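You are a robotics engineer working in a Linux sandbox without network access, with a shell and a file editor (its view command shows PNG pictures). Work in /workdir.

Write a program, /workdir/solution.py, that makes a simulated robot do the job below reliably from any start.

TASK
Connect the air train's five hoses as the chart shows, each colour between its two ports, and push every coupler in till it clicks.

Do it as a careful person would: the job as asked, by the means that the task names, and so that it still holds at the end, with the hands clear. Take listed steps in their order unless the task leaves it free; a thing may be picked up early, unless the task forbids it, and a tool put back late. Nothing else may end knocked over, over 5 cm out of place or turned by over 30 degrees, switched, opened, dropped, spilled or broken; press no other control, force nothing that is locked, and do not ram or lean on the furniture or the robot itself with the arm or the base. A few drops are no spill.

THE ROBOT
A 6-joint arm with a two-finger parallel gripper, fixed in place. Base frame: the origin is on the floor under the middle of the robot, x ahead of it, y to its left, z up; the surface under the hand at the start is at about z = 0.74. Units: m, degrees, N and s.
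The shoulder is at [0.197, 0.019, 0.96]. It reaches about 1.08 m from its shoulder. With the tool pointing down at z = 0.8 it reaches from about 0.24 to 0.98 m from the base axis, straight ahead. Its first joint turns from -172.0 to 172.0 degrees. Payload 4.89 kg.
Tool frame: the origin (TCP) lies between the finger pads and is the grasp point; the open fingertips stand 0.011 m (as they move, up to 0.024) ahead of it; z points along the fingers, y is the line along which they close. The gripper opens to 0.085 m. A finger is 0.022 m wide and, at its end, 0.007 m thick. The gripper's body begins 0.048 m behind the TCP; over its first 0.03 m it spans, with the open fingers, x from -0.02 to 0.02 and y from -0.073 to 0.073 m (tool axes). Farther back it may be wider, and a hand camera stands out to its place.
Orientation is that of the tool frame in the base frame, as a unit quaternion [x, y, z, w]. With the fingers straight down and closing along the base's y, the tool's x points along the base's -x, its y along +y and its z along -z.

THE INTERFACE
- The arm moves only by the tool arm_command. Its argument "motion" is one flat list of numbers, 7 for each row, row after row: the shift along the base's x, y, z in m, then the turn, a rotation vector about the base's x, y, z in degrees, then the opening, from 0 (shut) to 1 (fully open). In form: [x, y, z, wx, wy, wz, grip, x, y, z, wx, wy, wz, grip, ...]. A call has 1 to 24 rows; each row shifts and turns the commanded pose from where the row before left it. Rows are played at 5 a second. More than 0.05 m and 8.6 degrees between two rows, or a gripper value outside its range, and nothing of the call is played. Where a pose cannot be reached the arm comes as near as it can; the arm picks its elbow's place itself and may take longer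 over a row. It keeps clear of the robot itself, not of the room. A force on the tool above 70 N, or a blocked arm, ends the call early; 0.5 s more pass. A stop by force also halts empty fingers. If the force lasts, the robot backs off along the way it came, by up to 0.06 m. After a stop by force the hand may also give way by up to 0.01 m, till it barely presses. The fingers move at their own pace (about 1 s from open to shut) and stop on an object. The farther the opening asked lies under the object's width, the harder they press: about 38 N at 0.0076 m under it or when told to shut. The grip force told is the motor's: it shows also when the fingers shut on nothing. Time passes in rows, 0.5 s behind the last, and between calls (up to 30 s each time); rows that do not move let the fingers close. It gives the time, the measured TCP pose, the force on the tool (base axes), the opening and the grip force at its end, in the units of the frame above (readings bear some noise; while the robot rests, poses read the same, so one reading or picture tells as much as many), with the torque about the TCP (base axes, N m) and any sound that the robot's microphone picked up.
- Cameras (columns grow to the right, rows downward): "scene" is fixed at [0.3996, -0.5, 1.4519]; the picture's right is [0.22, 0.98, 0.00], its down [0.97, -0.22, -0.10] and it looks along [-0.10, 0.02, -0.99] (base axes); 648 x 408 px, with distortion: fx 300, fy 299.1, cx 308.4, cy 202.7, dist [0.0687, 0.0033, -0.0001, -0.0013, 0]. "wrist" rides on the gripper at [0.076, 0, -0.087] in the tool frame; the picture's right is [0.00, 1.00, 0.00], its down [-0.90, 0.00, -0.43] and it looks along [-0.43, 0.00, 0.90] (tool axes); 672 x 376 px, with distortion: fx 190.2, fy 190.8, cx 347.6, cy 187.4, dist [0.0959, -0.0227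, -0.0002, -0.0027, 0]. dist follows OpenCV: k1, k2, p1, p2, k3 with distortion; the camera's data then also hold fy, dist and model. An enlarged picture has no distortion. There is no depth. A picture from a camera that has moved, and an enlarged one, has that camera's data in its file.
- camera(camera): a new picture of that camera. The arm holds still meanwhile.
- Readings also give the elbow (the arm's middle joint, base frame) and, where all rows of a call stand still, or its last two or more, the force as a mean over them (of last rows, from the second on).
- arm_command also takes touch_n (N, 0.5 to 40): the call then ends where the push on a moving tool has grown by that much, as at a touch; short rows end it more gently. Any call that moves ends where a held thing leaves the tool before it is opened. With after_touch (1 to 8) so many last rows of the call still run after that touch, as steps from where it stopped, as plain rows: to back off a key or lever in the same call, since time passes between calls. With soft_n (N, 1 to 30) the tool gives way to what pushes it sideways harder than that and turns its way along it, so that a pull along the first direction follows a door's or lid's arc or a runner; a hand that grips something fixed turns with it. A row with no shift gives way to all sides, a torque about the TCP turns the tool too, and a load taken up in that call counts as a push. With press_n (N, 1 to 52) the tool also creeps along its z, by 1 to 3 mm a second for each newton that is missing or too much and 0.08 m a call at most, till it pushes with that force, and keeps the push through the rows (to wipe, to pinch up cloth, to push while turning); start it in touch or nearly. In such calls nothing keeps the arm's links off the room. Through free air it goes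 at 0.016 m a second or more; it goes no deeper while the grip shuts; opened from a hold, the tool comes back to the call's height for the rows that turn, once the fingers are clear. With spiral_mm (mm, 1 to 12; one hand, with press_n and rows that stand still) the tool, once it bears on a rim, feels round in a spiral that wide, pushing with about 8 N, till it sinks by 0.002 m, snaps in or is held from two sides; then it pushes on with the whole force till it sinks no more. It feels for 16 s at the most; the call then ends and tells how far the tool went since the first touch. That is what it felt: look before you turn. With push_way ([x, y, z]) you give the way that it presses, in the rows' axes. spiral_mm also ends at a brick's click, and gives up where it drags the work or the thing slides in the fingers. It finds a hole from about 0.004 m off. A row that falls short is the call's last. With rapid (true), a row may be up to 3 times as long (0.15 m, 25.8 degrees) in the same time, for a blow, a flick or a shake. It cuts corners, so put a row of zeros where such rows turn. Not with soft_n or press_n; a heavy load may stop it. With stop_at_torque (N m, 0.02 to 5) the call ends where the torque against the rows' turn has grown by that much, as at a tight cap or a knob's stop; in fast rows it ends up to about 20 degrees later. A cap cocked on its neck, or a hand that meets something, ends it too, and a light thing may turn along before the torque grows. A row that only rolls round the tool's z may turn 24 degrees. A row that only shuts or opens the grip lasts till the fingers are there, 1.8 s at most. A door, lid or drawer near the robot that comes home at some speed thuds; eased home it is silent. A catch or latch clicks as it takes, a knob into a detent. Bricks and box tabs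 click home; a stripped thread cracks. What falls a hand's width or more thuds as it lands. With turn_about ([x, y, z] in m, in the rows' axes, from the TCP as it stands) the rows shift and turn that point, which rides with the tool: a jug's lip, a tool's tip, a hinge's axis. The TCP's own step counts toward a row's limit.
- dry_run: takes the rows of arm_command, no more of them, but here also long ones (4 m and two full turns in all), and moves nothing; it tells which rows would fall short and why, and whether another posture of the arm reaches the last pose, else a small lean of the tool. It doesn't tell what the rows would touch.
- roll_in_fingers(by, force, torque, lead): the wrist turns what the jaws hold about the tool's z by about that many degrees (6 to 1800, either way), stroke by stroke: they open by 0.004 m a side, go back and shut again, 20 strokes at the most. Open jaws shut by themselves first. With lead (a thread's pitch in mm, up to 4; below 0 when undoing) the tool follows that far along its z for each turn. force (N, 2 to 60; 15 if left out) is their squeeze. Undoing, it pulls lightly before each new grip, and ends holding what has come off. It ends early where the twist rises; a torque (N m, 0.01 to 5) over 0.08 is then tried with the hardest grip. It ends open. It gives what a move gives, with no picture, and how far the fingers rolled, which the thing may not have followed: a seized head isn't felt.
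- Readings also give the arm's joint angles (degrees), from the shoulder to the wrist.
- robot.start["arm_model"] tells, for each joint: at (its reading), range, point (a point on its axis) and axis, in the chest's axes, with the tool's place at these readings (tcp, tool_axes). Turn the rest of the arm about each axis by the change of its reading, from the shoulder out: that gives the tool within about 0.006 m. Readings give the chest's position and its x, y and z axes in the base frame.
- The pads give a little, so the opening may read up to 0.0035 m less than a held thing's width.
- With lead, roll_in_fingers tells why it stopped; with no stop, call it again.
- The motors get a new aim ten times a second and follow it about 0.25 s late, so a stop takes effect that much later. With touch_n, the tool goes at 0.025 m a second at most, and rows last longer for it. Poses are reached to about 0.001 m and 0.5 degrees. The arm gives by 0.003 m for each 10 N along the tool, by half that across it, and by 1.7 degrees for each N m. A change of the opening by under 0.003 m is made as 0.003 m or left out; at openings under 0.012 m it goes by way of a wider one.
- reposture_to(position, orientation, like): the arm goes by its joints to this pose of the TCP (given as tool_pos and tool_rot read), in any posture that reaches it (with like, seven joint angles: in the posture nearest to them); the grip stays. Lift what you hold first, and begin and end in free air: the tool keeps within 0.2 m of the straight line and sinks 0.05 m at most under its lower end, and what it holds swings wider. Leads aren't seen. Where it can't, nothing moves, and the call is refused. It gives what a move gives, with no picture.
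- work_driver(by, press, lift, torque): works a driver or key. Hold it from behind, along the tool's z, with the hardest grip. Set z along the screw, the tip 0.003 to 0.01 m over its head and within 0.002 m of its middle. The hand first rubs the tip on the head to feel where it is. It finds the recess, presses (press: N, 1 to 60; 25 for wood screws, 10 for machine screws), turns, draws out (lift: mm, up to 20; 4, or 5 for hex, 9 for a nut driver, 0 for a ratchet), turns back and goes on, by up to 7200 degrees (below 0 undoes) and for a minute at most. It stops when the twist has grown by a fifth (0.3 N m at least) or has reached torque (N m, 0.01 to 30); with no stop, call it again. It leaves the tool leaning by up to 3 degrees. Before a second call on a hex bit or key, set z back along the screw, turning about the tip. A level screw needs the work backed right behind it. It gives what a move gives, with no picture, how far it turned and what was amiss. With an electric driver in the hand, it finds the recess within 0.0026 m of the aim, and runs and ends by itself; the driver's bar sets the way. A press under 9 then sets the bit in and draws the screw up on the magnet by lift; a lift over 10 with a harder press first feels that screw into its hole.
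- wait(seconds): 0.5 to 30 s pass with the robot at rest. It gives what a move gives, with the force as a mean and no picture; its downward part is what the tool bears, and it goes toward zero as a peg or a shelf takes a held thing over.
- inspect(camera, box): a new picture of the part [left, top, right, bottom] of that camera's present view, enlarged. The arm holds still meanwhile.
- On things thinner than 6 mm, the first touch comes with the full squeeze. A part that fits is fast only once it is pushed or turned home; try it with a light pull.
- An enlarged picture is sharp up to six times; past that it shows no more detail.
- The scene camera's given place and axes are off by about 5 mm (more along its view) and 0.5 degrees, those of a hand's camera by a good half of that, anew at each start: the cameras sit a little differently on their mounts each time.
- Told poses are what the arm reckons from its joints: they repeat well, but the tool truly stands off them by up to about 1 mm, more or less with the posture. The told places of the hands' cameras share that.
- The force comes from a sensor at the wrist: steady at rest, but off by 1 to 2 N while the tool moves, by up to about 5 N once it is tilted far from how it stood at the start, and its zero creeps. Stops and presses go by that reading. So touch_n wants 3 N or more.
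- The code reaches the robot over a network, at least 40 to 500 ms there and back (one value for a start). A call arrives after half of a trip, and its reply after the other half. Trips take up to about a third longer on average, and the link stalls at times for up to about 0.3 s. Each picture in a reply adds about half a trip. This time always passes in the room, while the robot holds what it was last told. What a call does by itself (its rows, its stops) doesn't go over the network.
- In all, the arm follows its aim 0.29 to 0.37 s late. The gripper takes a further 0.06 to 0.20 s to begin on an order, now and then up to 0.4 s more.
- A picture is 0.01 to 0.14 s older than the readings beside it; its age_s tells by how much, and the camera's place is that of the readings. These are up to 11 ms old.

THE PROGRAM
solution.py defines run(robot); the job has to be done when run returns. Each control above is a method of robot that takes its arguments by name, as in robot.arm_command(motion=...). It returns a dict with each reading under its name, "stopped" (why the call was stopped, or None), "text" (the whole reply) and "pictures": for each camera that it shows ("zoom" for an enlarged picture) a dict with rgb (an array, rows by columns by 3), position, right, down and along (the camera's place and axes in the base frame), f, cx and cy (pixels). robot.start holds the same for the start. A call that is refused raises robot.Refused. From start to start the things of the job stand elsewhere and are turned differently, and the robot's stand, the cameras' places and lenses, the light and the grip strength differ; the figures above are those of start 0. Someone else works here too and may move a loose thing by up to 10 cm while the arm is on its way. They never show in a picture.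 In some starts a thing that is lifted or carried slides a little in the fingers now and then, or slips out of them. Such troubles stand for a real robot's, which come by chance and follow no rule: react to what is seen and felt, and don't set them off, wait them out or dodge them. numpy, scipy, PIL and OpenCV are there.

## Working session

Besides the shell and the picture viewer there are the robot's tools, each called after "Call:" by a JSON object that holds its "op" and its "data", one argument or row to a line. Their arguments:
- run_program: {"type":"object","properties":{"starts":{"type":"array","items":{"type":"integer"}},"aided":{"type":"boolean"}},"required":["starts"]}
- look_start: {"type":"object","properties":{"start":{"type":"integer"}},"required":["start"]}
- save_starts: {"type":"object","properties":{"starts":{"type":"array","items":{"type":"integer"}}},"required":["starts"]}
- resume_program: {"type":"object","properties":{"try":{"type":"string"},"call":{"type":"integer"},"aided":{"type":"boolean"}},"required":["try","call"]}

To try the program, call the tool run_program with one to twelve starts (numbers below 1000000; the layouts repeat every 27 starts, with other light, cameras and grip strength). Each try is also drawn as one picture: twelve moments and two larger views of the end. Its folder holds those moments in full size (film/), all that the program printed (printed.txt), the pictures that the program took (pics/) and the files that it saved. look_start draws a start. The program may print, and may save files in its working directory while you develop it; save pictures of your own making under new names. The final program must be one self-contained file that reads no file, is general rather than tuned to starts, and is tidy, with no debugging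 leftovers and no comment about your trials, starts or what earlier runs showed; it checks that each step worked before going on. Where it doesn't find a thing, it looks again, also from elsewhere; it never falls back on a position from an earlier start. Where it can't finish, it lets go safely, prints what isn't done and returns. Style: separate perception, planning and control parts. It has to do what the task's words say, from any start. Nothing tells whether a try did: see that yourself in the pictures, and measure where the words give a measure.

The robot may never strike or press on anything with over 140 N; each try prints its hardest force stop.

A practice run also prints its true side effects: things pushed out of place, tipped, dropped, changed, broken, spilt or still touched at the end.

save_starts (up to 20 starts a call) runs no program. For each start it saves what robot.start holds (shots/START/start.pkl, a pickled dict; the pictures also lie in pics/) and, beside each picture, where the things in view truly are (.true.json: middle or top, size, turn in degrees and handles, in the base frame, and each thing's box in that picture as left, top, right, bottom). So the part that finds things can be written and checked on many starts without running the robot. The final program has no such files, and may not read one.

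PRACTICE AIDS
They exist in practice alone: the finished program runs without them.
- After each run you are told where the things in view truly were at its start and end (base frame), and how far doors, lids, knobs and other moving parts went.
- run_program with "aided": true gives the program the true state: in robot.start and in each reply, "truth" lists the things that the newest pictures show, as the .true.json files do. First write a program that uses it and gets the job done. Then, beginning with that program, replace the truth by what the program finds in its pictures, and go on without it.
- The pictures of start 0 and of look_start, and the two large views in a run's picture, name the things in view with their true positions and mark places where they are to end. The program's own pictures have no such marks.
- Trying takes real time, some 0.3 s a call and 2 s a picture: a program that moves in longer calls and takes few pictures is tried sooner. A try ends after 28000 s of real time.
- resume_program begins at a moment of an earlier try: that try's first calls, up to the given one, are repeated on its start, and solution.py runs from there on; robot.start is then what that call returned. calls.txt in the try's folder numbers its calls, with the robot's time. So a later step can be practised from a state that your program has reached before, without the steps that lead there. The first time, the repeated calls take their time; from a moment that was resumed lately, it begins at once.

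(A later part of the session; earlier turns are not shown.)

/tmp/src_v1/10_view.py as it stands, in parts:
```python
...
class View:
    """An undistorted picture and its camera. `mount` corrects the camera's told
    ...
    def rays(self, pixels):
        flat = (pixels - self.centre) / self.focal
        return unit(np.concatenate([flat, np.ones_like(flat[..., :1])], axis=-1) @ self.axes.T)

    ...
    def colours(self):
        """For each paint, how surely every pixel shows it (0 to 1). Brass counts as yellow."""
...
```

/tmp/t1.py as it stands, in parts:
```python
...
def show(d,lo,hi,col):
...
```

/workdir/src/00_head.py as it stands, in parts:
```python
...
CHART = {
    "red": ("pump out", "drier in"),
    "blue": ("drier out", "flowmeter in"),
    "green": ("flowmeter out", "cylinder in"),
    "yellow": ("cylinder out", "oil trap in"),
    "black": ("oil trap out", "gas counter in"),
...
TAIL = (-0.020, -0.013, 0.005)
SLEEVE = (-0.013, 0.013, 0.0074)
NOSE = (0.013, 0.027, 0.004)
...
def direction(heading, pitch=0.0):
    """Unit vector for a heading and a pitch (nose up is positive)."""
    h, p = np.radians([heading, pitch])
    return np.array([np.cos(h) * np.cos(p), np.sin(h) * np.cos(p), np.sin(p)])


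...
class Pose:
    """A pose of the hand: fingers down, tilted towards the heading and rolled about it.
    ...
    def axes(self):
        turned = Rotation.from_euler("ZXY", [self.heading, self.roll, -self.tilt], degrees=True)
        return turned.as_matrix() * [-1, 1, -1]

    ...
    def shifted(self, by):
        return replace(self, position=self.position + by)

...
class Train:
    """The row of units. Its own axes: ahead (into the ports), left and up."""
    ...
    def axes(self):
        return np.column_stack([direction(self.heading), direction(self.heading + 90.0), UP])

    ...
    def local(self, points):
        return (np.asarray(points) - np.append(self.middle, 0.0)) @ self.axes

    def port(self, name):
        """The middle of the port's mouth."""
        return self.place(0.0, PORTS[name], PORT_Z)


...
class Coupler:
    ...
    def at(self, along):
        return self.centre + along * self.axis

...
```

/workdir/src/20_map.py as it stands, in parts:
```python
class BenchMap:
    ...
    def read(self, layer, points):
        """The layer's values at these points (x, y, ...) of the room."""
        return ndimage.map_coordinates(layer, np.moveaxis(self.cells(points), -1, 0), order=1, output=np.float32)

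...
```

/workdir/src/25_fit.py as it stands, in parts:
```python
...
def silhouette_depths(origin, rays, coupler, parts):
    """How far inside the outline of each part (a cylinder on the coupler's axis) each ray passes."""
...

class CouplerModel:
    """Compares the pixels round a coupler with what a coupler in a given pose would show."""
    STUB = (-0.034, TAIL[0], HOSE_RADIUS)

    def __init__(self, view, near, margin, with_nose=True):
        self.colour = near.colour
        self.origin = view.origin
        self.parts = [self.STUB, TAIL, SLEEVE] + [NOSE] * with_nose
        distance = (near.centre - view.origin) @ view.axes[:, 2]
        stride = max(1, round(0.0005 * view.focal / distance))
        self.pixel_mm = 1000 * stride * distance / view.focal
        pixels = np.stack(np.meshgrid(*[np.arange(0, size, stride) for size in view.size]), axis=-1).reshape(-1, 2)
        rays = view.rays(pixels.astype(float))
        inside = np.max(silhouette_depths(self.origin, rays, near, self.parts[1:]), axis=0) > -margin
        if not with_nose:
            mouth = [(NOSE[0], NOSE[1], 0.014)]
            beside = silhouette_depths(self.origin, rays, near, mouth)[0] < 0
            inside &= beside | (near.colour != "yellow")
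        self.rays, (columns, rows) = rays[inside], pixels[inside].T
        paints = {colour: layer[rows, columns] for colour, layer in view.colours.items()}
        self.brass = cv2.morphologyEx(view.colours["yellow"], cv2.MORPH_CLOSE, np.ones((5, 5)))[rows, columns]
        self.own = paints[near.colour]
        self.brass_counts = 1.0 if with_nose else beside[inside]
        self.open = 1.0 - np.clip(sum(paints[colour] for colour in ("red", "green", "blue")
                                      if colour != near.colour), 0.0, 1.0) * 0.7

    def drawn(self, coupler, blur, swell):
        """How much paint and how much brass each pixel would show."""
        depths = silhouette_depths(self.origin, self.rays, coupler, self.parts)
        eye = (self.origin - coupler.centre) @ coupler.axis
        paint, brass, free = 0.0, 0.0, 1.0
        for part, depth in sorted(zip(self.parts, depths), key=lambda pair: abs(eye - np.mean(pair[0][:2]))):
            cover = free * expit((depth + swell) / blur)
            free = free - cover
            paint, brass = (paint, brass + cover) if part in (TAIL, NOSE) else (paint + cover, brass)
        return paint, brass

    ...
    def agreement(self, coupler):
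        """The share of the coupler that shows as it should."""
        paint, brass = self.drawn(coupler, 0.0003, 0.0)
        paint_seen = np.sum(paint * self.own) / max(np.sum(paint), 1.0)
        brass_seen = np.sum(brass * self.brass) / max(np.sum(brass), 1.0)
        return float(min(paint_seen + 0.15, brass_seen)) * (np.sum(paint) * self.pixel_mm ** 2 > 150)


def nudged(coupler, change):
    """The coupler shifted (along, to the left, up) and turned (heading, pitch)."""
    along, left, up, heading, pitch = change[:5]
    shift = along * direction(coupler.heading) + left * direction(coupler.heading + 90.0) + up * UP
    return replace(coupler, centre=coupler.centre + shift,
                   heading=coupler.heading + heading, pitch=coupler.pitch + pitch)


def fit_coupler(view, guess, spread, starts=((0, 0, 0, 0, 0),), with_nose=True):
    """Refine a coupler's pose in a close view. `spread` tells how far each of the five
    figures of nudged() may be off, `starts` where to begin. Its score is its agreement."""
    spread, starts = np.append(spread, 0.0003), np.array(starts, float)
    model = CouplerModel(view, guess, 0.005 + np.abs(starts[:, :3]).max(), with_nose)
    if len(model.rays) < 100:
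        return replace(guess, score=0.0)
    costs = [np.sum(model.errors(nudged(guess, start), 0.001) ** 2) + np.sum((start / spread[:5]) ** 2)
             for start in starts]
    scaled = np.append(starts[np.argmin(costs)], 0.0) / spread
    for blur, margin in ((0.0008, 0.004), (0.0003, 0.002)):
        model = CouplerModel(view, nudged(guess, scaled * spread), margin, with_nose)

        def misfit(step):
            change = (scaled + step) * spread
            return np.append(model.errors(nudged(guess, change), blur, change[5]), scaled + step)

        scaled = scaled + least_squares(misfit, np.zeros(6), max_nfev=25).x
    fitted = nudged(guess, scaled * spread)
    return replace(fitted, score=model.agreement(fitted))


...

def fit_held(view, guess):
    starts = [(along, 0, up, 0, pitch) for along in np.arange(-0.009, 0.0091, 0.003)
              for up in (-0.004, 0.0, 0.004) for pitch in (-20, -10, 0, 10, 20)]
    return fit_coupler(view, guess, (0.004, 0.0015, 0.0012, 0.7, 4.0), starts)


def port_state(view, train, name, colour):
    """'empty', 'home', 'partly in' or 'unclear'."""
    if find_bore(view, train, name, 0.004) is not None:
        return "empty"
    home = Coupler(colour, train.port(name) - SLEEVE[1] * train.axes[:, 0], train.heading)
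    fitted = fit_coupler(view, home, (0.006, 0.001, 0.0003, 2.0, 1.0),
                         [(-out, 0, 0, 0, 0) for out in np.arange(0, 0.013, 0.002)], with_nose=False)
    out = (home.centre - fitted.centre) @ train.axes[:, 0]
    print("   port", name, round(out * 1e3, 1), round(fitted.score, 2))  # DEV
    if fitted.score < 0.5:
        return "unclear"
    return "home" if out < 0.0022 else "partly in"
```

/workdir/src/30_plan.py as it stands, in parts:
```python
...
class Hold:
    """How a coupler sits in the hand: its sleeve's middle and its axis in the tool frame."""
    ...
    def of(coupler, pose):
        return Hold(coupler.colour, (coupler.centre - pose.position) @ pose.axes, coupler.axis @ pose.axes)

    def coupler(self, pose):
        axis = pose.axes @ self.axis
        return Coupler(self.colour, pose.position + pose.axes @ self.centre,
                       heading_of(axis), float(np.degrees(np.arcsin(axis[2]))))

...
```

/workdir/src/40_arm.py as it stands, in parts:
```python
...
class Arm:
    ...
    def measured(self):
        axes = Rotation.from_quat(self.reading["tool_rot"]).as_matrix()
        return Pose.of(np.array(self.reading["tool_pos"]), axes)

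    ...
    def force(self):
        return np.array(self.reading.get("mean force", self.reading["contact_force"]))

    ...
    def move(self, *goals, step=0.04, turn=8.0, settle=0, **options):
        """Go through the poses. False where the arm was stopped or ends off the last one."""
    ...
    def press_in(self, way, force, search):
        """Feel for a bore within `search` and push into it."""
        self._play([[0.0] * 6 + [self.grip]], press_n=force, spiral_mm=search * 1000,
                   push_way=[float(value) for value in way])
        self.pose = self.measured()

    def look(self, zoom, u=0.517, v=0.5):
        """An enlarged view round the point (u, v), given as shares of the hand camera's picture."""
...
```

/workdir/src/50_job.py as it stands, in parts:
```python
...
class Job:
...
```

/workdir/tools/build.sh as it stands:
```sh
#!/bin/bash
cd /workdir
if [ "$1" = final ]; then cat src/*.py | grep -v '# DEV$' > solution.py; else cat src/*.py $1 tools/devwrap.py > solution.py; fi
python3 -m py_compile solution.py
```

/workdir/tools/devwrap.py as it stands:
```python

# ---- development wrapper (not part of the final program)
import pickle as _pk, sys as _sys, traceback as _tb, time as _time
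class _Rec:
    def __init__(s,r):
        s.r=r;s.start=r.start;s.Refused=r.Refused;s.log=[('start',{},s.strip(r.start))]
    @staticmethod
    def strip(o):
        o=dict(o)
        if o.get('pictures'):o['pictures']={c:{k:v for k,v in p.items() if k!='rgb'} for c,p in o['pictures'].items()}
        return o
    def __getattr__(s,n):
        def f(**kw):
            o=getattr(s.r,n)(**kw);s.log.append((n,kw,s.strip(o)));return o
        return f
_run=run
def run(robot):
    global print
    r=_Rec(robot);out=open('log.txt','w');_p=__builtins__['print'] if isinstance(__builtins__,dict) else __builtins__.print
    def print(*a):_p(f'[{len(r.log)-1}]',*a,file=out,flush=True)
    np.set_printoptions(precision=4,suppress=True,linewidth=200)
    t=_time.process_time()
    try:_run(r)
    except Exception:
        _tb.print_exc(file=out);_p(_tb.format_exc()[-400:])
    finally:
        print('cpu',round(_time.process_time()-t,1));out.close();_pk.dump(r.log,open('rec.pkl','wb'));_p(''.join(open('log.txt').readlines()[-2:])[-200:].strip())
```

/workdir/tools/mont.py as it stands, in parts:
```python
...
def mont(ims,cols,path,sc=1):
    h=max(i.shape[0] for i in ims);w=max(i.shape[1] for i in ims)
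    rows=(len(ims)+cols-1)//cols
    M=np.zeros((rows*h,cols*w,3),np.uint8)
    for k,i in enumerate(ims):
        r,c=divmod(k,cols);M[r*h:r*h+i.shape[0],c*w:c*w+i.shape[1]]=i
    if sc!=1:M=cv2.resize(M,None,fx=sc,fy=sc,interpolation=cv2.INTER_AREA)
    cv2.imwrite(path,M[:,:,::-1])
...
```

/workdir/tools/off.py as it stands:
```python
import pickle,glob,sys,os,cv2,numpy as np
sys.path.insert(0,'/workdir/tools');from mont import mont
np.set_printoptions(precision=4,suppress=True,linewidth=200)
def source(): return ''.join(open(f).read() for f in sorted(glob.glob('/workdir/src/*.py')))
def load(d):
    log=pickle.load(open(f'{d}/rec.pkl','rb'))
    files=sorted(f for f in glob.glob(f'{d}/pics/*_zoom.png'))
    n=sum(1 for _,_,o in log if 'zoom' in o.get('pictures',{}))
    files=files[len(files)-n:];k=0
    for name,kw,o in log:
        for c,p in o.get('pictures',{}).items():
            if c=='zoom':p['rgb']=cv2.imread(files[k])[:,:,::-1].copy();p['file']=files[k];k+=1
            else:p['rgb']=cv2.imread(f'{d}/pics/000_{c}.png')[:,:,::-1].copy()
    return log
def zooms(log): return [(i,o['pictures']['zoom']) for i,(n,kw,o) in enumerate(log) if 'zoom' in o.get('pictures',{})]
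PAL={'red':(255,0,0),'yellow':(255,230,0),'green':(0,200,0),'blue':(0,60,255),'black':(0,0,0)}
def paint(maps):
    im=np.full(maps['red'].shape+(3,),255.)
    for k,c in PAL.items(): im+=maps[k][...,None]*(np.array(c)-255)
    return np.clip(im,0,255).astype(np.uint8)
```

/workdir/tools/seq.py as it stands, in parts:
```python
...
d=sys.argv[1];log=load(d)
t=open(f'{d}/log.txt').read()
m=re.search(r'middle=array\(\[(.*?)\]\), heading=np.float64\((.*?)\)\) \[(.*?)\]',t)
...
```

```bash
cd /workdir && head -3 runs/013_start4/log.txt && sed -n 60,68p runs/013_start4/calls.txt | cut -c1-150 && cat > /tmp/exp1.py <<'EOF'

def _work(self):
    self.train=Train(np.array(MID),HEAD); self.arm.mount=np.array(MOUNT)
    arm=self.arm; arm.grip=0.0; ahead=self.train.axes[:,0]; port='drier in'
    def truth():
        p=arm.measured()
        c=min([t for t in arm.reading['truth'] if t['name']=='red coupler'],key=lambda t:np.linalg.norm(t['centre']-(p.position+0.02*p.axes[:,2])))
        k=Coupler('red',np.array(c['centre']),p.heading,c['tilt']-90.0)
        return replace(k,centre=k.at(-0.0035))
    arm.move(arm.pose.shifted(-0.02*ahead),step=0.005)
    hold=Hold('red',np.array([-0.002,0,0.0195]),np.array([-np.cos(np.radians(14)),0,np.sin(np.radians(14))]))
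    for method,pitch,dy,dz in [(2,0,0,0),(2,-3,0,0),(2,3,0,0),(2,-6,0,0),(2,6,0,0),(2,0,1,0),(2,0,0,1),(2,0,2,0),(2,0,0,-2),(2,0,0,2),
                               (1,0,0,0),(1,-3,0,0),(1,3,0,0),(1,-6,0,0),(1,6,0,0),(1,0,2,0),(1,0,0,3),(1,0,0,-3),(1,2,-3,2),(0,3,0,0),(0,6,0,0),(0,9,0,0),(0,4,3,0),(0,4,0,3)]:
        arm.look(3.6,v=0.63)
        pose=arm.measured(); k=truth(); hold=Hold.of(k,pose); hold.centre[1]=0
        target=self.train.port(port)+self.train.axes@[0,dy*1e-3,dz*1e-3]
        def before(d):
            p=Pose(target-d*ahead,self.train.heading,hold.level_tilt+pitch)
            return p.shifted(-p.axes@(hold.centre+NOSE[1]*hold.axis))
        arm.move(before(0.015),before(0.003),step=0.008)
        t0=truth();p0=arm.measured();mark=len(arm.sounds);time0=arm.reading['time'];note=''
        if method==0: arm.press_in(ahead,26.0,0.005)
        if method==1:
            arm.press_in(ahead,9.0,0.005)
            k=truth();p1=arm.measured()
            tip=p1.position+p1.axes@(hold.centre+NOSE[1]*hold.axis)
            note=f'stage1 in {self.train.local(tip)[0]*1e3:.1f} dt {p1.tilt-p0.tilt:.1f} pitch {k.pitch}'
            target=tip-self.train.local(tip)[0]*ahead
            arm.move(before(-self.train.local(tip)[0]),before(-0.0175),step=0.002,touch_n=28.0)
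        if method==2: arm.move(before(-0.0175),step=0.002,touch_n=28.0)
        k=truth();p1=arm.measured()
        print(method,pitch,dy,dz,'hold',(hold.centre*1e3).round(1),round(hold.level_tilt,1),'|',note,arm.sounds[mark:],'in',round(self.train.local(k.at(NOSE[1]))[0]*1e3,1),'pitch',t0.pitch,k.pitch,'F',(np.array(arm.reading['contact_force'])@self.train.axes).round(0),(arm.reading['stopped'] or '')[:50],round(arm.reading['time']-time0,1))
        arm.pose=arm.measured()
        arm.move(arm.pose.shifted(-0.032*ahead),step=0.005)
Job.work=_work
Job.withdraw=lambda self:None
EOF
python3 - <<'EOF'
import re
t=open('/workdir/runs/013_start4/log.txt').read()
m=re.search(r'middle=array\(\[(.*?)\]\), heading=np.float64\((.*?)\)\) \[(.*?)\]',t)
open('/tmp/exp1.py','a').write(f"MID=[{m[1]}];HEAD={m[2]};MOUNT={[float(x) for x in m[3].split()]}\n")
EOF
tools/build.sh /tmp/exp1.py
```

```text
[12] train Train(middle=array([ 0.5461, -0.4899]), heading=np.float64(-44.95271842980796)) [ 0.0006 -0.0033  0.004  -0.0047  0.0011 -0.0028]
[15] end green flowmeter out [-0.068  0.178] -113 0.89 rrbbggyykk
[17]    draw to [-0.1023  0.1273] -116
60 119.1 s arm_command
61 121.1 s arm_command
62 122.7 s arm_command
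63 127.4 s arm_command
64 127.6 s inspect
65 129.5 s arm_command
66 134.4 s arm_command
67 136.2 s arm_command
68 137.4 s arm_command
```

Call:
{"op": "resume_program", "data": {
  "try": "runs/013_start4",
  "call": 65,
  "aided": true
}}

```text
start 4: the program ran to its end; ended at 131 s after 1 calls; force stops 0; side effects: red hose a is still touched; picture: runs/014_start4/film.png
truly, at the start (base frame, m): red hose middle [0.599, -0.299, 0.746]; red coupler middle [0.468, -0.389, 0.747], turned -47.0 degrees; red coupler middle [0.498, -0.419, 0.747], turned 138.0 degrees; blue hose middle [0.187, -0.618, 0.748]; blue coupler middle [0.191, -0.46, 0.748], turned 156.0 degrees; blue coupler middle [0.215, -0.462, 0.748], turned 164.0 degrees; green hose middle [0.754, -0.234, 0.744]; green coupler middle [0.601, -0.28, 0.747], turned 115.0 degrees; green coupler middle [0.619, -0.318, 0.747], turned -70.0 degrees; yellow hose middle [0.239, -0.573, 0.745]; yellow coupler middle [0.342, -0.454, 0.747], turned 130.0 degrees; yellow coupler middle [0.372, -0.483, 0.747], turned 131.0 degrees; black hose middle [0.543, -0.217, 0.744]; black coupler middle [0.401, -0.291, 0.747], turned 125.0 degrees; black coupler middle [0.425, -0.325, 0.747], turned -55.0 degrees
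truly, at the end (base frame, m): red hose middle [0.394, -0.39, 0.763]; red coupler middle [0.402, -0.567, 0.782], turned -145.0 degrees; red coupler middle [0.582, -0.441, 0.782], turned -150.0 degrees; blue hose middle [0.187, -0.618, 0.748]; blue coupler middle [0.191, -0.46, 0.748], turned 156.0 degrees; blue coupler middle [0.215, -0.462, 0.748], turned 164.0 degrees; green hose middle [0.754, -0.234, 0.744]; green coupler middle [0.601, -0.28, 0.748], turned 115.0 degrees; green coupler middle [0.619, -0.318, 0.748], turned -70.0 degrees; yellow hose middle [0.239, -0.573, 0.745]; yellow coupler middle [0.342, -0.454, 0.747], turned 130.0 degrees; yellow coupler middle [0.372, -0.483, 0.747], turned 131.0 degrees; black hose middle [0.54, -0.218, 0.744]; black coupler middle [0.401, -0.298, 0.748], turned -52.0 degrees; black coupler middle [0.425, -0.325, 0.748], turned -55.0 degrees
e 1355, in run
    try:_run(r)
        ~~~~^^^
  File "solution.py", line 1290, in run
    job.work()
    ~~~~~~~~^^
  File "solution.py", line 1309, in _work
    arm.look(3.6,v=0.63)
    ~~~~~~~~^^^^^^^^^^^^
  File "solution.py", line 891, in look
    height, width = self.robot.start["pictures"]["wrist"]["rgb"].shape[:2]
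                    ~~~~~~~~~~~~~~~~~~~~~~~~~~~~^^^^^^^^^
KeyError: 'wrist'

KeyError: 'wrist'
[1] cpu 0.0
```

```bash
cd /workdir && python3 - <<'EOF'
s=open('tools/devwrap.py').read()
s=s.replace("        s.r=r;s.start=r.start;","        if 'wrist' not in (r.start.get('pictures') or {}): r.start['pictures']=r.camera(camera='wrist')['pictures']\n        s.r=r;s.start=r.start;")
open('tools/devwrap.py','w').write(s)
s=open('tools/off.py').read()
s=s.replace("            else:p['rgb']=cv2.imread(f'{d}/pics/000_{c}.png')[:,:,::-1].copy()","            elif os.path.exists(f'{d}/pics/000_{c}.png'):p['rgb']=cv2.imread(f'{d}/pics/000_{c}.png')[:,:,::-1].copy()")
open('tools/off.py','w').write(s)
EOF
tools/build.sh /tmp/exp1.py
```

```text
(no output)
```

Call:
{"op": "resume_program", "data": {
  "try": "runs/013_start4",
  "call": 65,
  "aided": true
}}

```text
start 4: the program ran to its end; ended at 367 s after 119 calls; force stops 0; side effects: red hose a is still touched; picture: runs/015_start4/film.png
truly, at the start (base frame, m): red hose middle [0.599, -0.299, 0.746]; red coupler middle [0.468, -0.389, 0.747], turned -47.0 degrees; red coupler middle [0.498, -0.419, 0.747], turned 138.0 degrees; blue hose middle [0.187, -0.618, 0.748]; blue coupler middle [0.191, -0.46, 0.748], turned 156.0 degrees; blue coupler middle [0.215, -0.462, 0.748], turned 164.0 degrees; green hose middle [0.754, -0.234, 0.744]; green coupler middle [0.601, -0.28, 0.747], turned 115.0 degrees; green coupler middle [0.619, -0.318, 0.747], turned -70.0 degrees; yellow hose middle [0.239, -0.573, 0.745]; yellow coupler middle [0.342, -0.454, 0.747], turned 130.0 degrees; yellow coupler middle [0.372, -0.483, 0.747], turned 131.0 degrees; black hose middle [0.543, -0.217,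 0.744]; black coupler middle [0.401, -0.291, 0.747], turned 125.0 degrees; black coupler middle [0.425, -0.325, 0.747], turned -55.0 degrees
truly, at the end (base frame, m): red hose middle [0.391, -0.397, 0.762]; red coupler middle [0.407, -0.572, 0.782], turned -137.0 degrees; red coupler middle [0.582, -0.441, 0.782], turned -117.0 degrees; blue hose middle [0.188, -0.618, 0.748]; blue coupler middle [0.191, -0.46, 0.748], turned 155.0 degrees; blue coupler middle [0.215, -0.462, 0.748], turned 170.0 degrees; green hose middle [0.754, -0.234, 0.744]; green coupler middle [0.601, -0.28, 0.748], turned 115.0 degrees; green coupler middle [0.619, -0.318, 0.748], turned -70.0 degrees; yellow hose middle [0.239, -0.573, 0.745]; yellow coupler middle [0.344, -0.456, 0.748], turned 129.0 degrees; yellow coupler middle [0.372, -0.483, 0.748], turned 130.0 degrees; black hose middle [0.54, -0.217, 0.744]; black coupler middle [0.401, -0.296, 0.748], turned -54.0 degrees; black coupler middle [0.425, -0.325, 0.748], turned -52.0 degrees
to flowmeter in, green to flowmeter out, red to pump out, yellow to oil trap in, black to oil trap out, red to drier in, blue to drier out, green to cylinder in, yellow to cylinder out.
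[118] cpu 1.0
```

```bash
cd /workdir; cat runs/015_start4/log.txt
```

```text
[4] 2 0 0 0 hold [-2.2  0.  19.4] 15.1 |  ['snap'] in 14.9 pitch 1.0 0.0 F [-10.   1.  -2.]  2.9
[5]    off 3.4 0.6 [ 0.7 -0.4 -0.5] [-73.3, 33.9, 0.0, 106.3, 153.7, 82.7, -27.4]
[9] 2 -3 0 0 hold [-2.1  0.  18.7] 14.7 |  [] in 9.2 pitch -3.0 -4.0 F [-25.   1.   3.]  3.0
[10]    off 7.7 0.8 [ 1.  -0.3 -0.4] [-72.5, 34.2, 0.0, 103.9, 148.7, 84.6, -27.4]
[14] 2 3 0 0 hold [-1.8  0.  19. ] 15.0 |  [] in 10.6 pitch 3.0 3.0 F [-0.  0.  2.] stopped in row 11: the force on the tool changed b 3.2
[18] 2 -6 0 0 hold [-2.   0.  18.9] 13.9 |  [] in 7.7 pitch -5.0 -5.0 F [-1.  1. -1.] stopped in row 11: the force on the tool changed b 3.1
[22] 2 6 0 0 hold [-1.9  0.  19.6] 13.4 |  [] in 7.7 pitch 6.0 6.0 F [-1.  3.  1.] stopped in row 11: the force on the tool changed b 3.1
[26] 2 0 1 0 hold [-2.   0.  18.8] 12.9 |  ['snap'] in 14.9 pitch 1.0 0.0 F [-13.   1.   2.]  3.0
[27]    off 4.2 0.7 [ 0.6 -0.7 -0.8] [-72.9, 34.2, 0.0, 105.0, 151.4, 83.8, -27.2]
[31] 2 0 0 1 hold [-2.3  0.  19.2] 13.1 |  ['snap'] in 14.9 pitch 0.0 0.0 F [-10.   1.  -2.]  3.0
[32]    off 3.1 0.6 [ 0.3  0.1 -0.4] [-72.9, 34.1, 0.0, 105.0, 150.9, 83.9, -27.2]
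[36] 2 0 2 0 hold [-2.1  0.  18.4] 12.8 |  ['snap'] in 14.9 pitch 0.0 0.0 F [-11.  -3.   2.]  3.0
[37]    off 4.3 0.5 [ 0.6 -0.7 -0.2] [-72.5, 34.2, 0.0, 104.7, 150.4, 84.2, -26.9]
[41] 2 0 0 -2 hold [-2.4  0.  18.5] 12.3 |  [] in 0.7 pitch 0.0 -1.0 F [-4. -0.  0.] stopped in row 9: the force on the tool changed by 2.5
[45] 2 0 0 2 hold [-2.8  0.  18.8] 12.2 |  ['snap'] in 14.2 pitch 1.0 0.0 F [-13.   1.  -1.]  3.0
[46]    off 4.7 0.7 [ 0.8 -0.7 -0.7] [-72.7, 34.1, 0.0, 104.9, 150.9, 84.1, -27.5]
[51] 1 0 0 0 hold [-2.6  0.  19.4] 10.6 | stage1 in 9.9 dt -1.8 pitch -1.0 ['snap'] in 13.5 pitch 0.0 0.0 F [-9.  1.  1.]  5.9
[52]    off 3.5 0.4 [ 1.  -0.3 -0.8] [-72.3, 34.5, 0.0, 102.9, 146.8, 85.3, -26.9]
[57] 1 -3 0 0 hold [-2.   0.  19.6] 10.2 | stage1 in 7.9 dt -1.3 pitch -4.0 [] in 10.6 pitch -3.0 -4.0 F [-26.   1.   6.]  9.6
[58]    off 8.3 1.0 [ 0.6 -0.5 -0.2] [-71.6, 35.1, 0.0, 99.7, 141.1, 86.8, -26.4]
[63] 1 3 0 0 hold [-2.3  0.  19.3] 10.1 | stage1 in 8.9 dt -0.8 pitch 2.0 ['snap'] in 13.5 pitch 2.0 2.0 F [-11.   1.   3.]  5.4
[64]    off 3.9 0.9 [ 0.8 -0.2 -0.4] [-72.8, 34.3, 0.0, 104.8, 150.7, 83.9, -27.2]
[69] 1 -6 0 0 hold [-2.3  0.  18.9] 10.8 | stage1 in 7.3 dt -1.2 pitch -7.0 [] in 7.7 pitch -6.0 -6.0 F [-5.  1.  2.] stopped in row 7: the force on the tool changed by 12.1
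[74] 1 6 0 0 hold [-2.7  0.  19.1] 10.5 | stage1 in 7.9 dt -2.2 pitch 4.0 [] in 9.1 pitch 6.0 5.0 F [-1.  0.  2.] stopped in row 6: the force on the tool changed by 9.7
[79] 1 0 2 0 hold [-2.6  0.  19.3] 11.7 | stage1 in 9.6 dt -1.0 pitch 0.0 ['snap'] in 13.5 pitch 1.0 -1.0 F [-9.  1.  1.]  6.2
[80]    off 3.4 0.6 [ 1.  -0.1 -1. ] [-72.6, 34.3, 0.0, 103.8, 148.4, 84.6, -27.1]
[85] 1 0 0 3 hold [-2.4  0.  19.2] 11.1 | stage1 in 9.1 dt -2.4 pitch -3.0 ['snap'] in 14.9 pitch 0.0 -1.0 F [-12.   2.   1.]  6.2
[86]    off 3.8 0.5 [ 0.5 -0.4 -0.3] [-72.4, 34.4, 0.0, 103.4, 147.9, 85.0, -26.9]
[91] 1 0 0 -3 hold [-2.3  0.  19.7] 11.8 | stage1 in 9.0 dt -1.3 pitch -1.0 ['snap'] in 14.9 pitch 0.0 0.0 F [-9.  1.  1.]  7.0
[96] 1 2 -3 2 hold [-2.6  0.  18.8] 11.5 | stage1 in 9.1 dt -1.2 pitch 2.0 ['snap'] in 14.2 pitch 3.0 2.0 F [-11.   0.   0.]  7.5
[97]    off 3.9 0.5 [-0.2 -0.5 -0.3] [-73.0, 34.2, 0.0, 105.1, 151.3, 83.3, -27.3]
[101] 0 3 0 0 hold [-2.7  0.  19.3] 11.0 |  ['snap'] in 14.9 pitch 3.0 -1.0 F [-2.  0. -1.] stopped in row 1: it sank and bears again, or is h 5.1
[105] 0 6 0 0 hold [-2.8  0.  19.2] 11.0 |  ['snap'] in 14.9 pitch 6.0 0.0 F [-1.  1. -1.] stopped in row 1: it sank and bears again, or is h 5.3
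[109] 0 9 0 0 hold [-1.9  0.  19. ] 8.9 |  ['snap'] in 14.9 pitch 9.0 0.0 F [-2. -0.  0.] stopped in row 1: it sank and bears again, or is h 6.3
[113] 0 4 3 0 hold [-2.3  0.  19.4] 8.7 |  ['snap'] in 14.9 pitch 4.0 0.0 F [-1.  1.  0.] stopped in row 1: it sank and bears again, or is h 7.3
[117] 0 4 0 3 hold [-2.   0.  19.5] 7.2 |  ['snap'] in 14.2 pitch 4.0 0.0 F [-1.  1. -1.] stopped in row 1: it sank and bears again, or is h 5.0
[118] Not done: black to gas counter in, blue to flowmeter in, green to flowmeter out, red to pump out, yellow to oil trap in, black to oil trap out, red to drier in, blue to drier out, green to cylinder in, yellow to cylinder out.
[118] cpu 1.0
```

```bash
cd /workdir && cat > /tmp/mkheld.py <<'EOF'
import sys,re,pickle,glob;sys.path.insert(0,'/workdir/tools')
from off import *
exec(source())
def P(o): return Pose.of(np.array(o['tool_pos']),Rotation.from_quat(o['tool_rot']).as_matrix())
out=[]
for d in sorted(glob.glob('runs/013_*')):
    log=load(d)
    t=open(f'{d}/log.txt').read()
    m=re.search(r'middle=array\(\[(.*?)\]\), heading=np.float64\((.*?)\)\) \[(.*?)\]',t)
    mount=np.array(m[3].split(),float)
    col=None;first=False;seen=set()
    for line in t.splitlines():
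        mm=re.match(r'\[(\d+)\] end (\w+) (\w+ \w+)',line)
        if mm: col=mm[2];first=True;key=(mm[2],mm[3])
        mm=re.match(r'\[(\d+)\]\s+held .* was \[(.*?)\] ([-0-9.]+)',line)
        if mm and first:
            first=False
            n=sum(1 for k in seen if k[0]==key);seen.add((key,n))
            if n>2: continue
            i=int(mm[1]);p=P(log[i-1][2])
            c=min([t for t in log[i][2]['truth'] if t['name']==col+' coupler'],key=lambda t:np.linalg.norm(t['centre']-(p.position+0.02*p.axes[:,2])))
            k=Coupler(col,np.array(c['centre']),p.heading,c['tilt']-90.0);k=replace(k,centre=k.at(-0.0035))
            h=Hold.of(k,p)
            out.append(dict(run=d[5:],i=i,col=col,pic=log[i][2]['pictures']['zoom'],mount=mount,pos=p.position,axes=p.axes,was=np.array(mm[2].split(),float)*1e-3,wt=float(mm[3]),true=h.centre,tt=h.level_tilt))
pickle.dump(out,open('/tmp/held.pkl','wb'))
for o in out: print(o['run'][9:],o['i'],o['col'],o['was']*1e3,o['wt'],(o['true']*1e3).round(1),round(o['tt'],1))
EOF
python3 /tmp/mkheld.py | awk '{printf "%s; ",$0} NR%2==0{print ""}'
```

```text
0 36 green [-2.4  0.  20.7] 12.9 [-1.8 -0.3 20.8] 13.1; 0 51 green [-1.7  0.  19.7] 13.1 [-1.2 -0.1 19.2] 10.2; 
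0 66 yellow [-2.1  0.  20. ] 13.4 [-2.8 -0.1 19.5] 10.2; 0 251 yellow [-1.3  0.  20. ] 13.4 [-7.4  0.2 20.6] 16.3; 
0 351 blue [-3.  0. 20.] 12.6 [-2.3 -0.  19.6] 12.3; 0 366 blue [-1.9  0.  19.9] 13.1 [-1.4 -0.3 20.3] 13.0; 
0 385 black [-1.1  0.  19.8] 13.4 [-0.4  0.4 19.6] 13.6; 12 50 green [-1.9  0.  19.8] 12.8 [-1.1  0.1 19.2] 12.8; 
12 64 green [-0.8  0.  19.6] 13.3 [ 0.6  0.5 16.6] 23.2; 12 95 green [-1.8  0.  19.7] 13.0 [ 0.1  0.7 18.3] 18.0; 
12 128 green [-0.7  0.  19.4] 13.3 [-0.2 -0.1 17.8] 18.4; 12 423 yellow [-1.8  0.  19.6] 13.4 [-2.1  0.5 19.4] 13.4; 
12 437 yellow [-1.5  0.  19.4] 13.0 [-2.8  0.  20. ] 13.0; 12 476 red [-2.5  0.  19.8] 13.2 [-1.   0.1 19.1] 11.2; 
12 496 red [-2.1  0.  19.7] 13.0 [-0.6 -0.1 19.1] 13.3; 12 528 red [-0.3  0.  19.2] 12.8 [ 0.3  0.5 18.7] 12.7; 
12 570 black [-2.2  0.  19.7] 13.1 [-11.8  -0.1  21.7] 12.9; 12 587 black [-1.4  0.  19.7] 13.2 [-0.4 -0.4 19.3] 13.2; 
2 78 red [-2.   0.  20.5] 13.4 [-1.4 -0.  20.6] 12.6; 2 111 red [-2.1  0.  19.9] 12.9 [-3.   0.3 16.8] 26.1; 
2 145 red [-2.5  0.  19.9] 13.8 [-2.6  0.1 17.1] 26.8; 2 174 red [-1.4  0.  19.5] 13.4 [-0.8  0.3 16.1] 27.3; 
2 475 blue [-1.   0.  19.2] 12.5 [-1.4  0.9 18.8] 10.6; 2 495 blue [-2.2  0.  19.5] 12.8 [-2.7  0.2 20.2] 12.7; 
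2 520 black [-2.  0. 20.] 13.2 [-2.1 -0.1 19.3] 13.2; 2 534 black [-2.1  0.  19.7] 13.1 [-2.   0.3 19.1] 12.9; 
3 50 red [-1.3  0.  19.7] 13.1 [-0.6 -0.4 19.1] 13.0; 3 64 red [-1.6  0.  19.6] 13.1 [-1.1  0.4 19. ] 13.0; 
3 83 yellow [-1.7  0.  19.6] 12.9 [-2.7  0.1 19.9] 12.7; 3 97 yellow [-1.8  0.  19.6] 13.7 [-1.6  0.1 20.2] 12.8; 
3 112 blue [-2.1  0.  19.7] 12.8 [-1.9 -0.1 19.9] 13.1; 3 126 blue [-2.5  0.  20.1] 13.3 [-2.8  0.3 19.9] 10.5; 
3 140 black [-2.1  0.  19.7] 13.3 [-0.8 -0.2 19.2] 13.2; 3 154 black [-2.2  0.  19.9] 13.1 [-1.4 -0.3 19.9] 13.0; 
4 50 red [-2.   0.  19.6] 13.3 [-1.6 -0.  19. ] 13.5; 4 64 red [-1.8  0.  19.4] 13.3 [-1.9 -0.  18.8] 14.5; 
4 109 red [-1.4  0.  19.3] 13.0 [-0.6 -0.5 18.8] 13.1; 4 127 yellow [-2.4  0.  19.9] 13.1 [-3.  -0.4 20. ] 13.0; 
4 141 yellow [-2.3  0.  19.7] 13.2 [-3.3  0.3 19.8] 13.3; 4 160 black [-2.1  0.  19.4] 13.3 [-7.2  0.5 20.4] 13.2; 
4 179 black [-2.   0.  19.6] 12.9 [-1.8 -0.2 19.3] 12.6; 4 213 blue [-2.1  0.  19.6] 13.1 [-3.   0.2 18.1] 21.2; 
4 244 blue [-1.8  0.  19.6] 13.1 [-1.9 -0.3 17.9] 22.7; 4 275 blue [-2.1  0.  19.9] 13.2 [-2.4  0.5 17.1] 21.8; 
5 50 yellow [-1.5  0.  19.5] 12.9 [-0.7  0.6 19.4] 12.7; 5 64 yellow [-2.   0.  19.6] 13.2 [-0.1 -0.2 19.2] 13.1; 
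5 79 red [-2.1  0.  19.4] 12.9 [-3.  -0.4 18.9] 13.1; 5 93 red [-2.5  0.  19.6] 12.9 [-2.4  0.7 19.6] 12.9; 
5 111 black [-2.1  0.  19.8] 13.1 [-2.9  0.1 19.7] 12.7; 5 125 black [-1.9  0.  19.5] 13.4 [-2.   0.6 19.9] 13.3; 
5 167 blue [-1.8  0.  19.8] 12.9 [-0.4  0.1 19.1] 13.2; 5 214 blue [-0.7  0.  19.5] 13.0 [ 0.7  0.1 18.9] 9.9; 
8 53 green [-2.3  0.  19.9] 12.9 [-3.3 -0.  19.7] 12.8; 8 72 green [-2.2  0.  20.2] 12.9 [-4.9  0.5 20.3] 12.7; 
8 86 red [-2.2  0.  20.1] 13.2 [-4.1  0.2 19.4] 11.2; 8 100 red [-1.7  0.  19.6] 12.8 [-3.   0.4 19.9] 12.3; 
8 118 black [-2.8  0.  20.2] 13.3 [-6.7 -0.5 20.7] 12.2; 8 133 black [-2.7  0.  19.9] 13.0 [-3.9 -0.6 19.8] 13.1; 
8 151 black [ 0.1  0.  19.7] 13.2 [-1.  -0.2 19.1] 13.2; 8 184 blue [-2.   0.  19.8] 12.9 [-2.   0.3 19.4] 12.9; 
8 198 blue [-1.6  0.  19.4] 12.3 [ 0.3 -0.1 19.3] 13.0; 9 52 green [-0.6  0.  19.5] 12.9 [-1.8 -1.3 19.7] 12.9; 
9 67 green [-1.7  0.  19.9] 13.2 [-1.8 -0.1 19.6] 12.6; 9 86 yellow [-2.5  0.  19.8] 13.0 [ 0.1 -0.8 19.6] 10.8; 
9 120 yellow [-2.   0.  19.8] 13.2 [ 0.1 -0.8 19.2] 13.2; 9 135 red [-2.1  0.  19.9] 12.9 [-3.4 -0.7 20.4] 13.0; 
9 179 red [-1.7  0.  19.8] 13.4 [-1.7 -0.6 18.8] 18.5; 9 324 black [-3.  0. 20.] 12.9 [-5.3 -0.6 20.5] 12.8; 
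```

```bash
cd /workdir && python3 - <<'EOF'
s=open('src/25_fit.py').read()
s=s.replace('''    """The coupler shifted (along, to the left, up) and turned (heading, pitch)."""
    along, left, up, heading, pitch = change[:5]
''','''    """The coupler shifted (along, to the left, up) and turned (heading, pitch).
    A pitched coupler has rocked on to an edge of its sleeve, which raises it."""
    along, left, up, heading, pitch = change[:5]
    up = up + SLEEVE[1] * np.sin(np.radians(np.hypot(pitch, 1.0) - 1.0))
''')
s=s.replace('''    starts = [(along, 0, up, 0, pitch) for along in np.arange(-0.009, 0.0091, 0.003)
              for up in (-0.004, 0.0, 0.004) for pitch in (-20, -10, 0, 10, 20)]
    return fit_coupler(view, guess, (0.004, 0.0015, 0.0012, 0.7, 4.0), starts)''','''    starts = [(along, 0, 0, 0, pitch) for along in np.arange(-0.009, 0.0121, 0.003) for pitch in range(-20, 11, 5)]
    return fit_coupler(view, guess, (0.005, 0.0015, UPS, 0.7, PS), starts)''')
open('src/25_fit.py','w').write(s)
EOF
cat > /tmp/evheld.py <<'EOF'
import sys,re,pickle,glob;sys.path.insert(0,'/workdir/tools')
from off import *
from multiprocessing import Pool
exec(source())
D=pickle.load(open('/tmp/held.pkl','rb'))
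def one(o):
    pose=Pose.of(o['pos'],o['axes']);t=np.radians(o['wt'])
    hold=Hold(o['col'],o['was'],np.array([-np.cos(t),0,np.sin(t)]))
    f=fit_held(View(o['pic'],o['mount']),hold.coupler(pose));h=Hold.of(f,pose)
    tt=np.radians(o['tt']);tip=o['true']+0.027*np.array([-np.cos(tt),0,np.sin(tt)])
    e=(h.centre+0.027*h.axis-tip)@pose.axes.T
    return h.level_tilt-o['tt'],e@direction(pose.heading)*1e3,e[2]*1e3,f.score
for UPS,PS in eval(sys.argv[1]):
    with Pool(8) as p:R=np.array(p.map(one,D))
    print(UPS,PS)
    for c in CHART:
        m=np.array([o['col']==c for o in D]);print(' ',c,'mean',R[m].mean(0).round(1),'sd',R[m].std(0).round(1),'pitch err range',R[m,0].min().round(1),R[m,0].max().round(1),'minscore',R[m,3].min().round(2))
    print('  pitched',[(round(o['tt']),round(r[0]),round(r[2],1)) for o,r in zip(D,R.tolist()) if o['tt']>15])
EOF
nproc; python3 /tmp/evheld.py "[(0.0003,8.0),(0.0001,8.0)]"
```

```text
2
0.0003 8.0
  red mean [-0.2  0.1 -0.2  0.6] sd [0.4 1.  0.3 0.1] pitch err range -1.2 0.5 minscore 0.43
  blue mean [-0.3  0.5  0.   0.6] sd [0.7 0.9 0.4 0.1] pitch err range -1.4 1.0 minscore 0.47
  green mean [ 0.   0.2 -0.3  0.6] sd [0.4 0.4 0.3 0.1] pitch err range -0.6 0.7 minscore 0.52
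  yellow mean [ 4.7  1.  -1.5  0.9] sd [0.7 1.  0.5 0. ] pitch err range 3.6 6.0 minscore 0.93
  black mean [-3.9  0.3  2.4  0.8] sd [7.5 0.5 4.9 0. ] pitch err range -22.8 0.3 minscore 0.73
  pitched [(16, 6, -1.8), (23, 0, -0.6), (18, -1, 0.1), (18, 0, -0.6), (26, -1, -0.4), (27, -1, 0.1), (27, -1, -0.1), (21, -1, 0.2), (23, -1, 0.5), (22, -1, -0.8), (18, -1, 0.0)]
0.0001 8.0
  red mean [-0.2  0.  -0.2  0.6] sd [0.4 1.  0.3 0.1] pitch err range -1.2 0.5 minscore 0.43
  blue mean [-0.3  0.4  0.   0.6] sd [0.7 0.9 0.4 0.1] pitch err range -1.4 1.0 minscore 0.47
  green mean [ 0.   0.2 -0.3  0.6] sd [0.4 0.4 0.3 0.1] pitch err range -0.5 0.7 minscore 0.52
  yellow mean [ 4.7  0.9 -1.4  0.9] sd [0.7 1.  0.5 0. ] pitch err range 3.6 6.0 minscore 0.93
  black mean [-3.9  0.3  2.4  0.8] sd [7.6 0.5 4.9 0. ] pitch err range -22.8 0.3 minscore 0.73
  pitched [(16, 6, -1.9), (23, 0, -0.5), (18, -1, 0.2), (18, 0, -0.5), (26, -1, -0.3), (27, -1, 0.2), (27, -1, -0.0), (21, -1, 0.2), (23, -1, 0.6), (22, -1, -0.8), (18, -1, 0.1)]
```

```bash
cd /workdir && cat > /tmp/ovheld.py <<'EOF'
import sys,re,pickle,glob;sys.path.insert(0,'/workdir/tools')
from off import *
exec(source())
UPS,PS=0.0003,8.0
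D=pickle.load(open('/tmp/held.pkl','rb'))
ims=[];ny=0;nb=0
for o in D:
    if o['col'] not in('yellow','black'):continue
    pose=Pose.of(o['pos'],o['axes']);t=np.radians(o['wt'])
    hold=Hold(o['col'],o['was'],np.array([-np.cos(t),0,np.sin(t)]))
    v=View(o['pic'],o['mount'])
    if o['col']=='yellow' and (ny:=ny+1)%5!=1: continue
    f=fit_held(v,hold.coupler(pose));h=Hold.of(f,pose);err=h.level_tilt-o['tt']
    if o['col']=='black' and abs(err)<3 and (nb:=nb+1)>1: continue
    px=np.stack(np.meshgrid(np.arange(672),np.arange(378)),-1).reshape(-1,2).astype(float)
    ds=silhouette_depths(v.origin,v.rays(px),f,[CouplerModel.STUB,TAIL,SLEEVE,NOSE])
    im=o['pic']['rgb'].copy();pm=paint(v.colours)
    for d in ds:
        cs,_=cv2.findContours((d>0).reshape(378,672).astype(np.uint8),cv2.RETR_LIST,cv2.CHAIN_APPROX_NONE)
        cv2.drawContours(pm,cs,-1,(255,0,255),1)
    im=np.vstack([im[20:320,270:410],pm[20:320,270:410]]);cv2.putText(im,f'{err:.0f}',(2,20),0,0.6,(255,0,255),2)
    ims.append(im)
mont(ims,len(ims),'view/a.png',1.3)
EOF
python3 /tmp/ovheld.py
```

```text
(no output)
```

View /workdir/view/a.png

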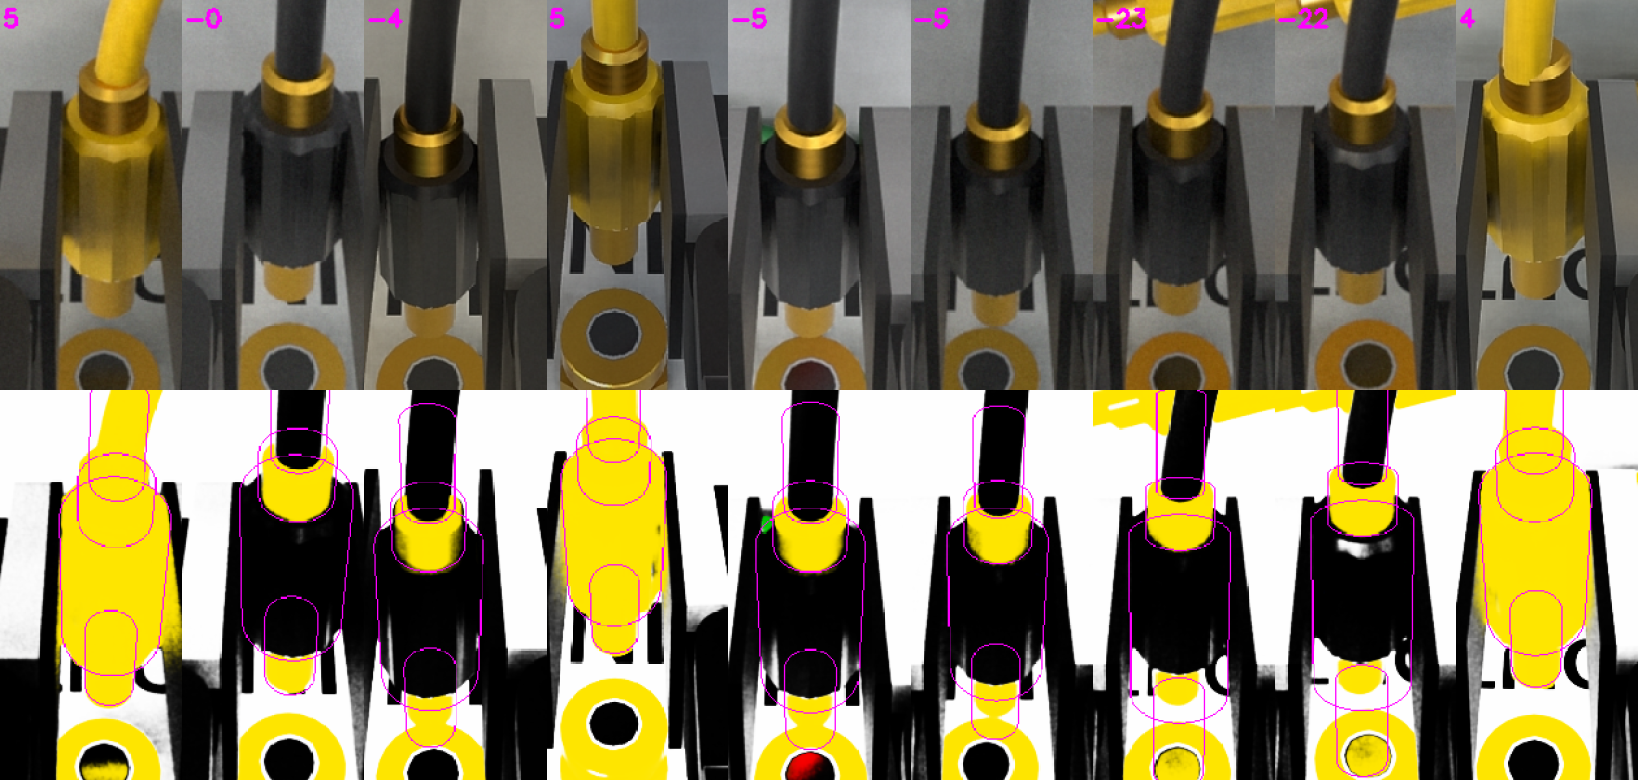

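```bash
cd /workdir && python3 - <<'EOF'
s=open('src/25_fit.py').read()
a=s.index('class CouplerModel:');b=s.index('    def drawn(')
s=s[:a]+'''class CouplerModel:
    """Compares the pixels round a coupler with what a coupler in a given pose would show.
    `port` is the (mouth, heading) of a port near by, whose brass mustn't be taken for the coupler's."""
    PARTS = [STUB, TAIL, SLEEVE, NOSE]

    def __init__(self, view, near, margin, port=None):
        self.colour = near.colour
        self.origin = view.origin
        distance = (near.centre - view.origin) @ view.axes[:, 2]
        stride = max(1, round(0.0005 * view.focal / distance))
        self.pixel_mm = 1000 * stride * distance / view.focal
        pixels = np.stack(np.meshgrid(*[np.arange(0, size, stride) for size in view.size]), axis=-1).reshape(-1, 2)
        rays = view.rays(pixels.astype(float))
        inside = np.max(silhouette_depths(self.origin, rays, near, self.PARTS[1:]), axis=0) > -margin
        off_port = np.ones(len(rays), bool)
        if port is not None:
            off_port = silhouette_depths(self.origin, rays, Coupler("", *port), [(0.0, 0.014, 0.013)])[0] < 0
            inside &= off_port | (near.colour != "yellow")
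        self.rays, self.brass_counts, (columns, rows) = rays[inside], off_port[inside], pixels[inside].T
        paints = {colour: layer[rows, columns] for colour, layer in view.colours.items()}
        self.brass = cv2.morphologyEx(view.colours["yellow"], cv2.MORPH_CLOSE, np.ones((5, 5)))[rows, columns]
        self.own = paints[near.colour]
        self.open = 1.0 - np.clip(sum(paints[colour] for colour in ("red", "green", "blue")
                                      if colour != near.colour), 0.0, 1.0) * 0.7

'''+s[b:]
s=s.replace('self.parts','self.PARTS')
s=s.replace('''        brass_seen = np.sum(brass * self.brass) / max(np.sum(brass), 1.0)''','''        brass = brass * self.brass_counts
        brass_seen = np.sum(brass * self.brass) / max(np.sum(brass), 1.0)''')
s=s.replace('with_nose=True):','port=None):').replace(', with_nose)',', port)')
s=s.replace('with_nose=False)','(train.port(name), train.heading))')
s=s.replace('def fit_held(view, guess):','def fit_held(view, guess, port):').replace('0.7, PS), starts)','0.7, PS), starts, port)')
s=s.replace('PARTS = [STUB,','PARTS = [(-0.034, TAIL[0], 0.0035),')
open('src/25_fit.py','w').write(s)
s=open('/tmp/evheld.py').read()
s=s.replace("f=fit_held(View(o['pic'],o['mount']),hold.coupler(pose))","k=hold.coupler(pose);f=fit_held(View(o['pic'],o['mount']),k,(k.at(0.055),k.heading))")
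s=s.replace("for UPS,PS in eval(sys.argv[1]):","UPS,PS=0.0003,8.0\nfor st,tl in eval(sys.argv[1]):\n    CouplerModel.PARTS[0]=st").replace("print(UPS,PS)","print(st)").replace('Pool(8)','Pool(2)')
open('/tmp/evheld.py','w').write(s)
EOF
python3 /tmp/evheld.py "[((-0.034,-0.02,0.0035),0),((-0.034,-0.02,0.003),0),((-0.034,-0.02,0.0027),0)]"
```

```text
(-0.034, -0.02, 0.0035)
  red mean [-0.3  0.1 -0.2  0.6] sd [0.4 1.  0.2 0.1] pitch err range -1.2 0.5 minscore 0.43
  blue mean [-0.3  0.5  0.   0.6] sd [0.7 0.9 0.4 0.1] pitch err range -1.4 1.0 minscore 0.47
  green mean [-0.   0.2 -0.3  0.7] sd [0.4 0.4 0.3 0.1] pitch err range -0.7 0.7 minscore 0.52
  yellow mean [ 4.9  0.9 -1.5  0.9] sd [1.  1.  0.5 0. ] pitch err range 3.6 7.6 minscore 0.93
  black mean [-0.   0.4 -0.2  0.8] sd [0.2 0.5 0.3 0. ] pitch err range -0.4 0.3 minscore 0.68
  pitched [(16, 8, -2.2), (23, 0, -0.6), (18, -1, 0.1), (18, 0, -0.6), (26, -1, -0.4), (27, -1, 0.1), (27, -1, -0.1), (21, -1, 0.2), (23, -1, 0.5), (22, -1, -0.8), (18, -1, 0.0)]
(-0.034, -0.02, 0.003)
  red mean [ 0.3  0.1 -0.5  0.6] sd [0.3 1.  0.3 0.1] pitch err range -0.3 0.9 minscore 0.42
  blue mean [ 0.2  0.5 -0.2  0.6] sd [0.6 0.9 0.4 0.1] pitch err range -0.8 1.4 minscore 0.47
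  green mean [ 0.5  0.3 -0.6  0.6] sd [0.4 0.4 0.3 0.1] pitch err range -0.1 1.2 minscore 0.51
  yellow mean [ 4.8  0.8 -1.5  0.9] sd [1.  1.  0.5 0. ] pitch err range 3.6 7.3 minscore 0.94
  black mean [ 0.5  0.5 -0.5  0.7] sd [0.2 0.5 0.3 0. ] pitch err range 0.0 0.7 minscore 0.67
  pitched [(16, 7, -2.1), (23, 0, -0.8), (18, 0, -0.1), (18, 1, -0.8), (26, 0, -0.5), (27, 0, -0.1), (27, 0, -0.3), (21, -1, 0.0), (23, -1, 0.3), (22, -1, -1.0), (18, 0, -0.1)]
(-0.034, -0.02, 0.0027)
  red mean [ 0.5  0.1 -0.6  0.6] sd [0.3 1.  0.3 0.1] pitch err range 0.0 1.1 minscore 0.41
  blue mean [ 0.5  0.5 -0.4  0.6] sd [0.6 0.8 0.5 0.1] pitch err range -0.5 1.7 minscore 0.46
  green mean [ 0.7  0.3 -0.7  0.6] sd [0.4 0.4 0.3 0.1] pitch err range 0.2 1.4 minscore 0.5
  yellow mean [ 4.7  0.8 -1.5  0.9] sd [0.9 1.  0.5 0. ] pitch err range 3.6 7.3 minscore 0.94
  black mean [ 0.7  0.6 -0.6  0.7] sd [0.2 0.5 0.3 0. ] pitch err range 0.3 1.1 minscore 0.66
  pitched [(16, 7, -2.1), (23, 1, -0.9), (18, 0, -0.1), (18, 1, -0.8), (26, 1, -0.7), (27, 0, -0.2), (27, 0, -0.4), (21, -1, -0.1), (23, 0, 0.2), (22, 0, -1.1), (18, 0, -0.2)]
```

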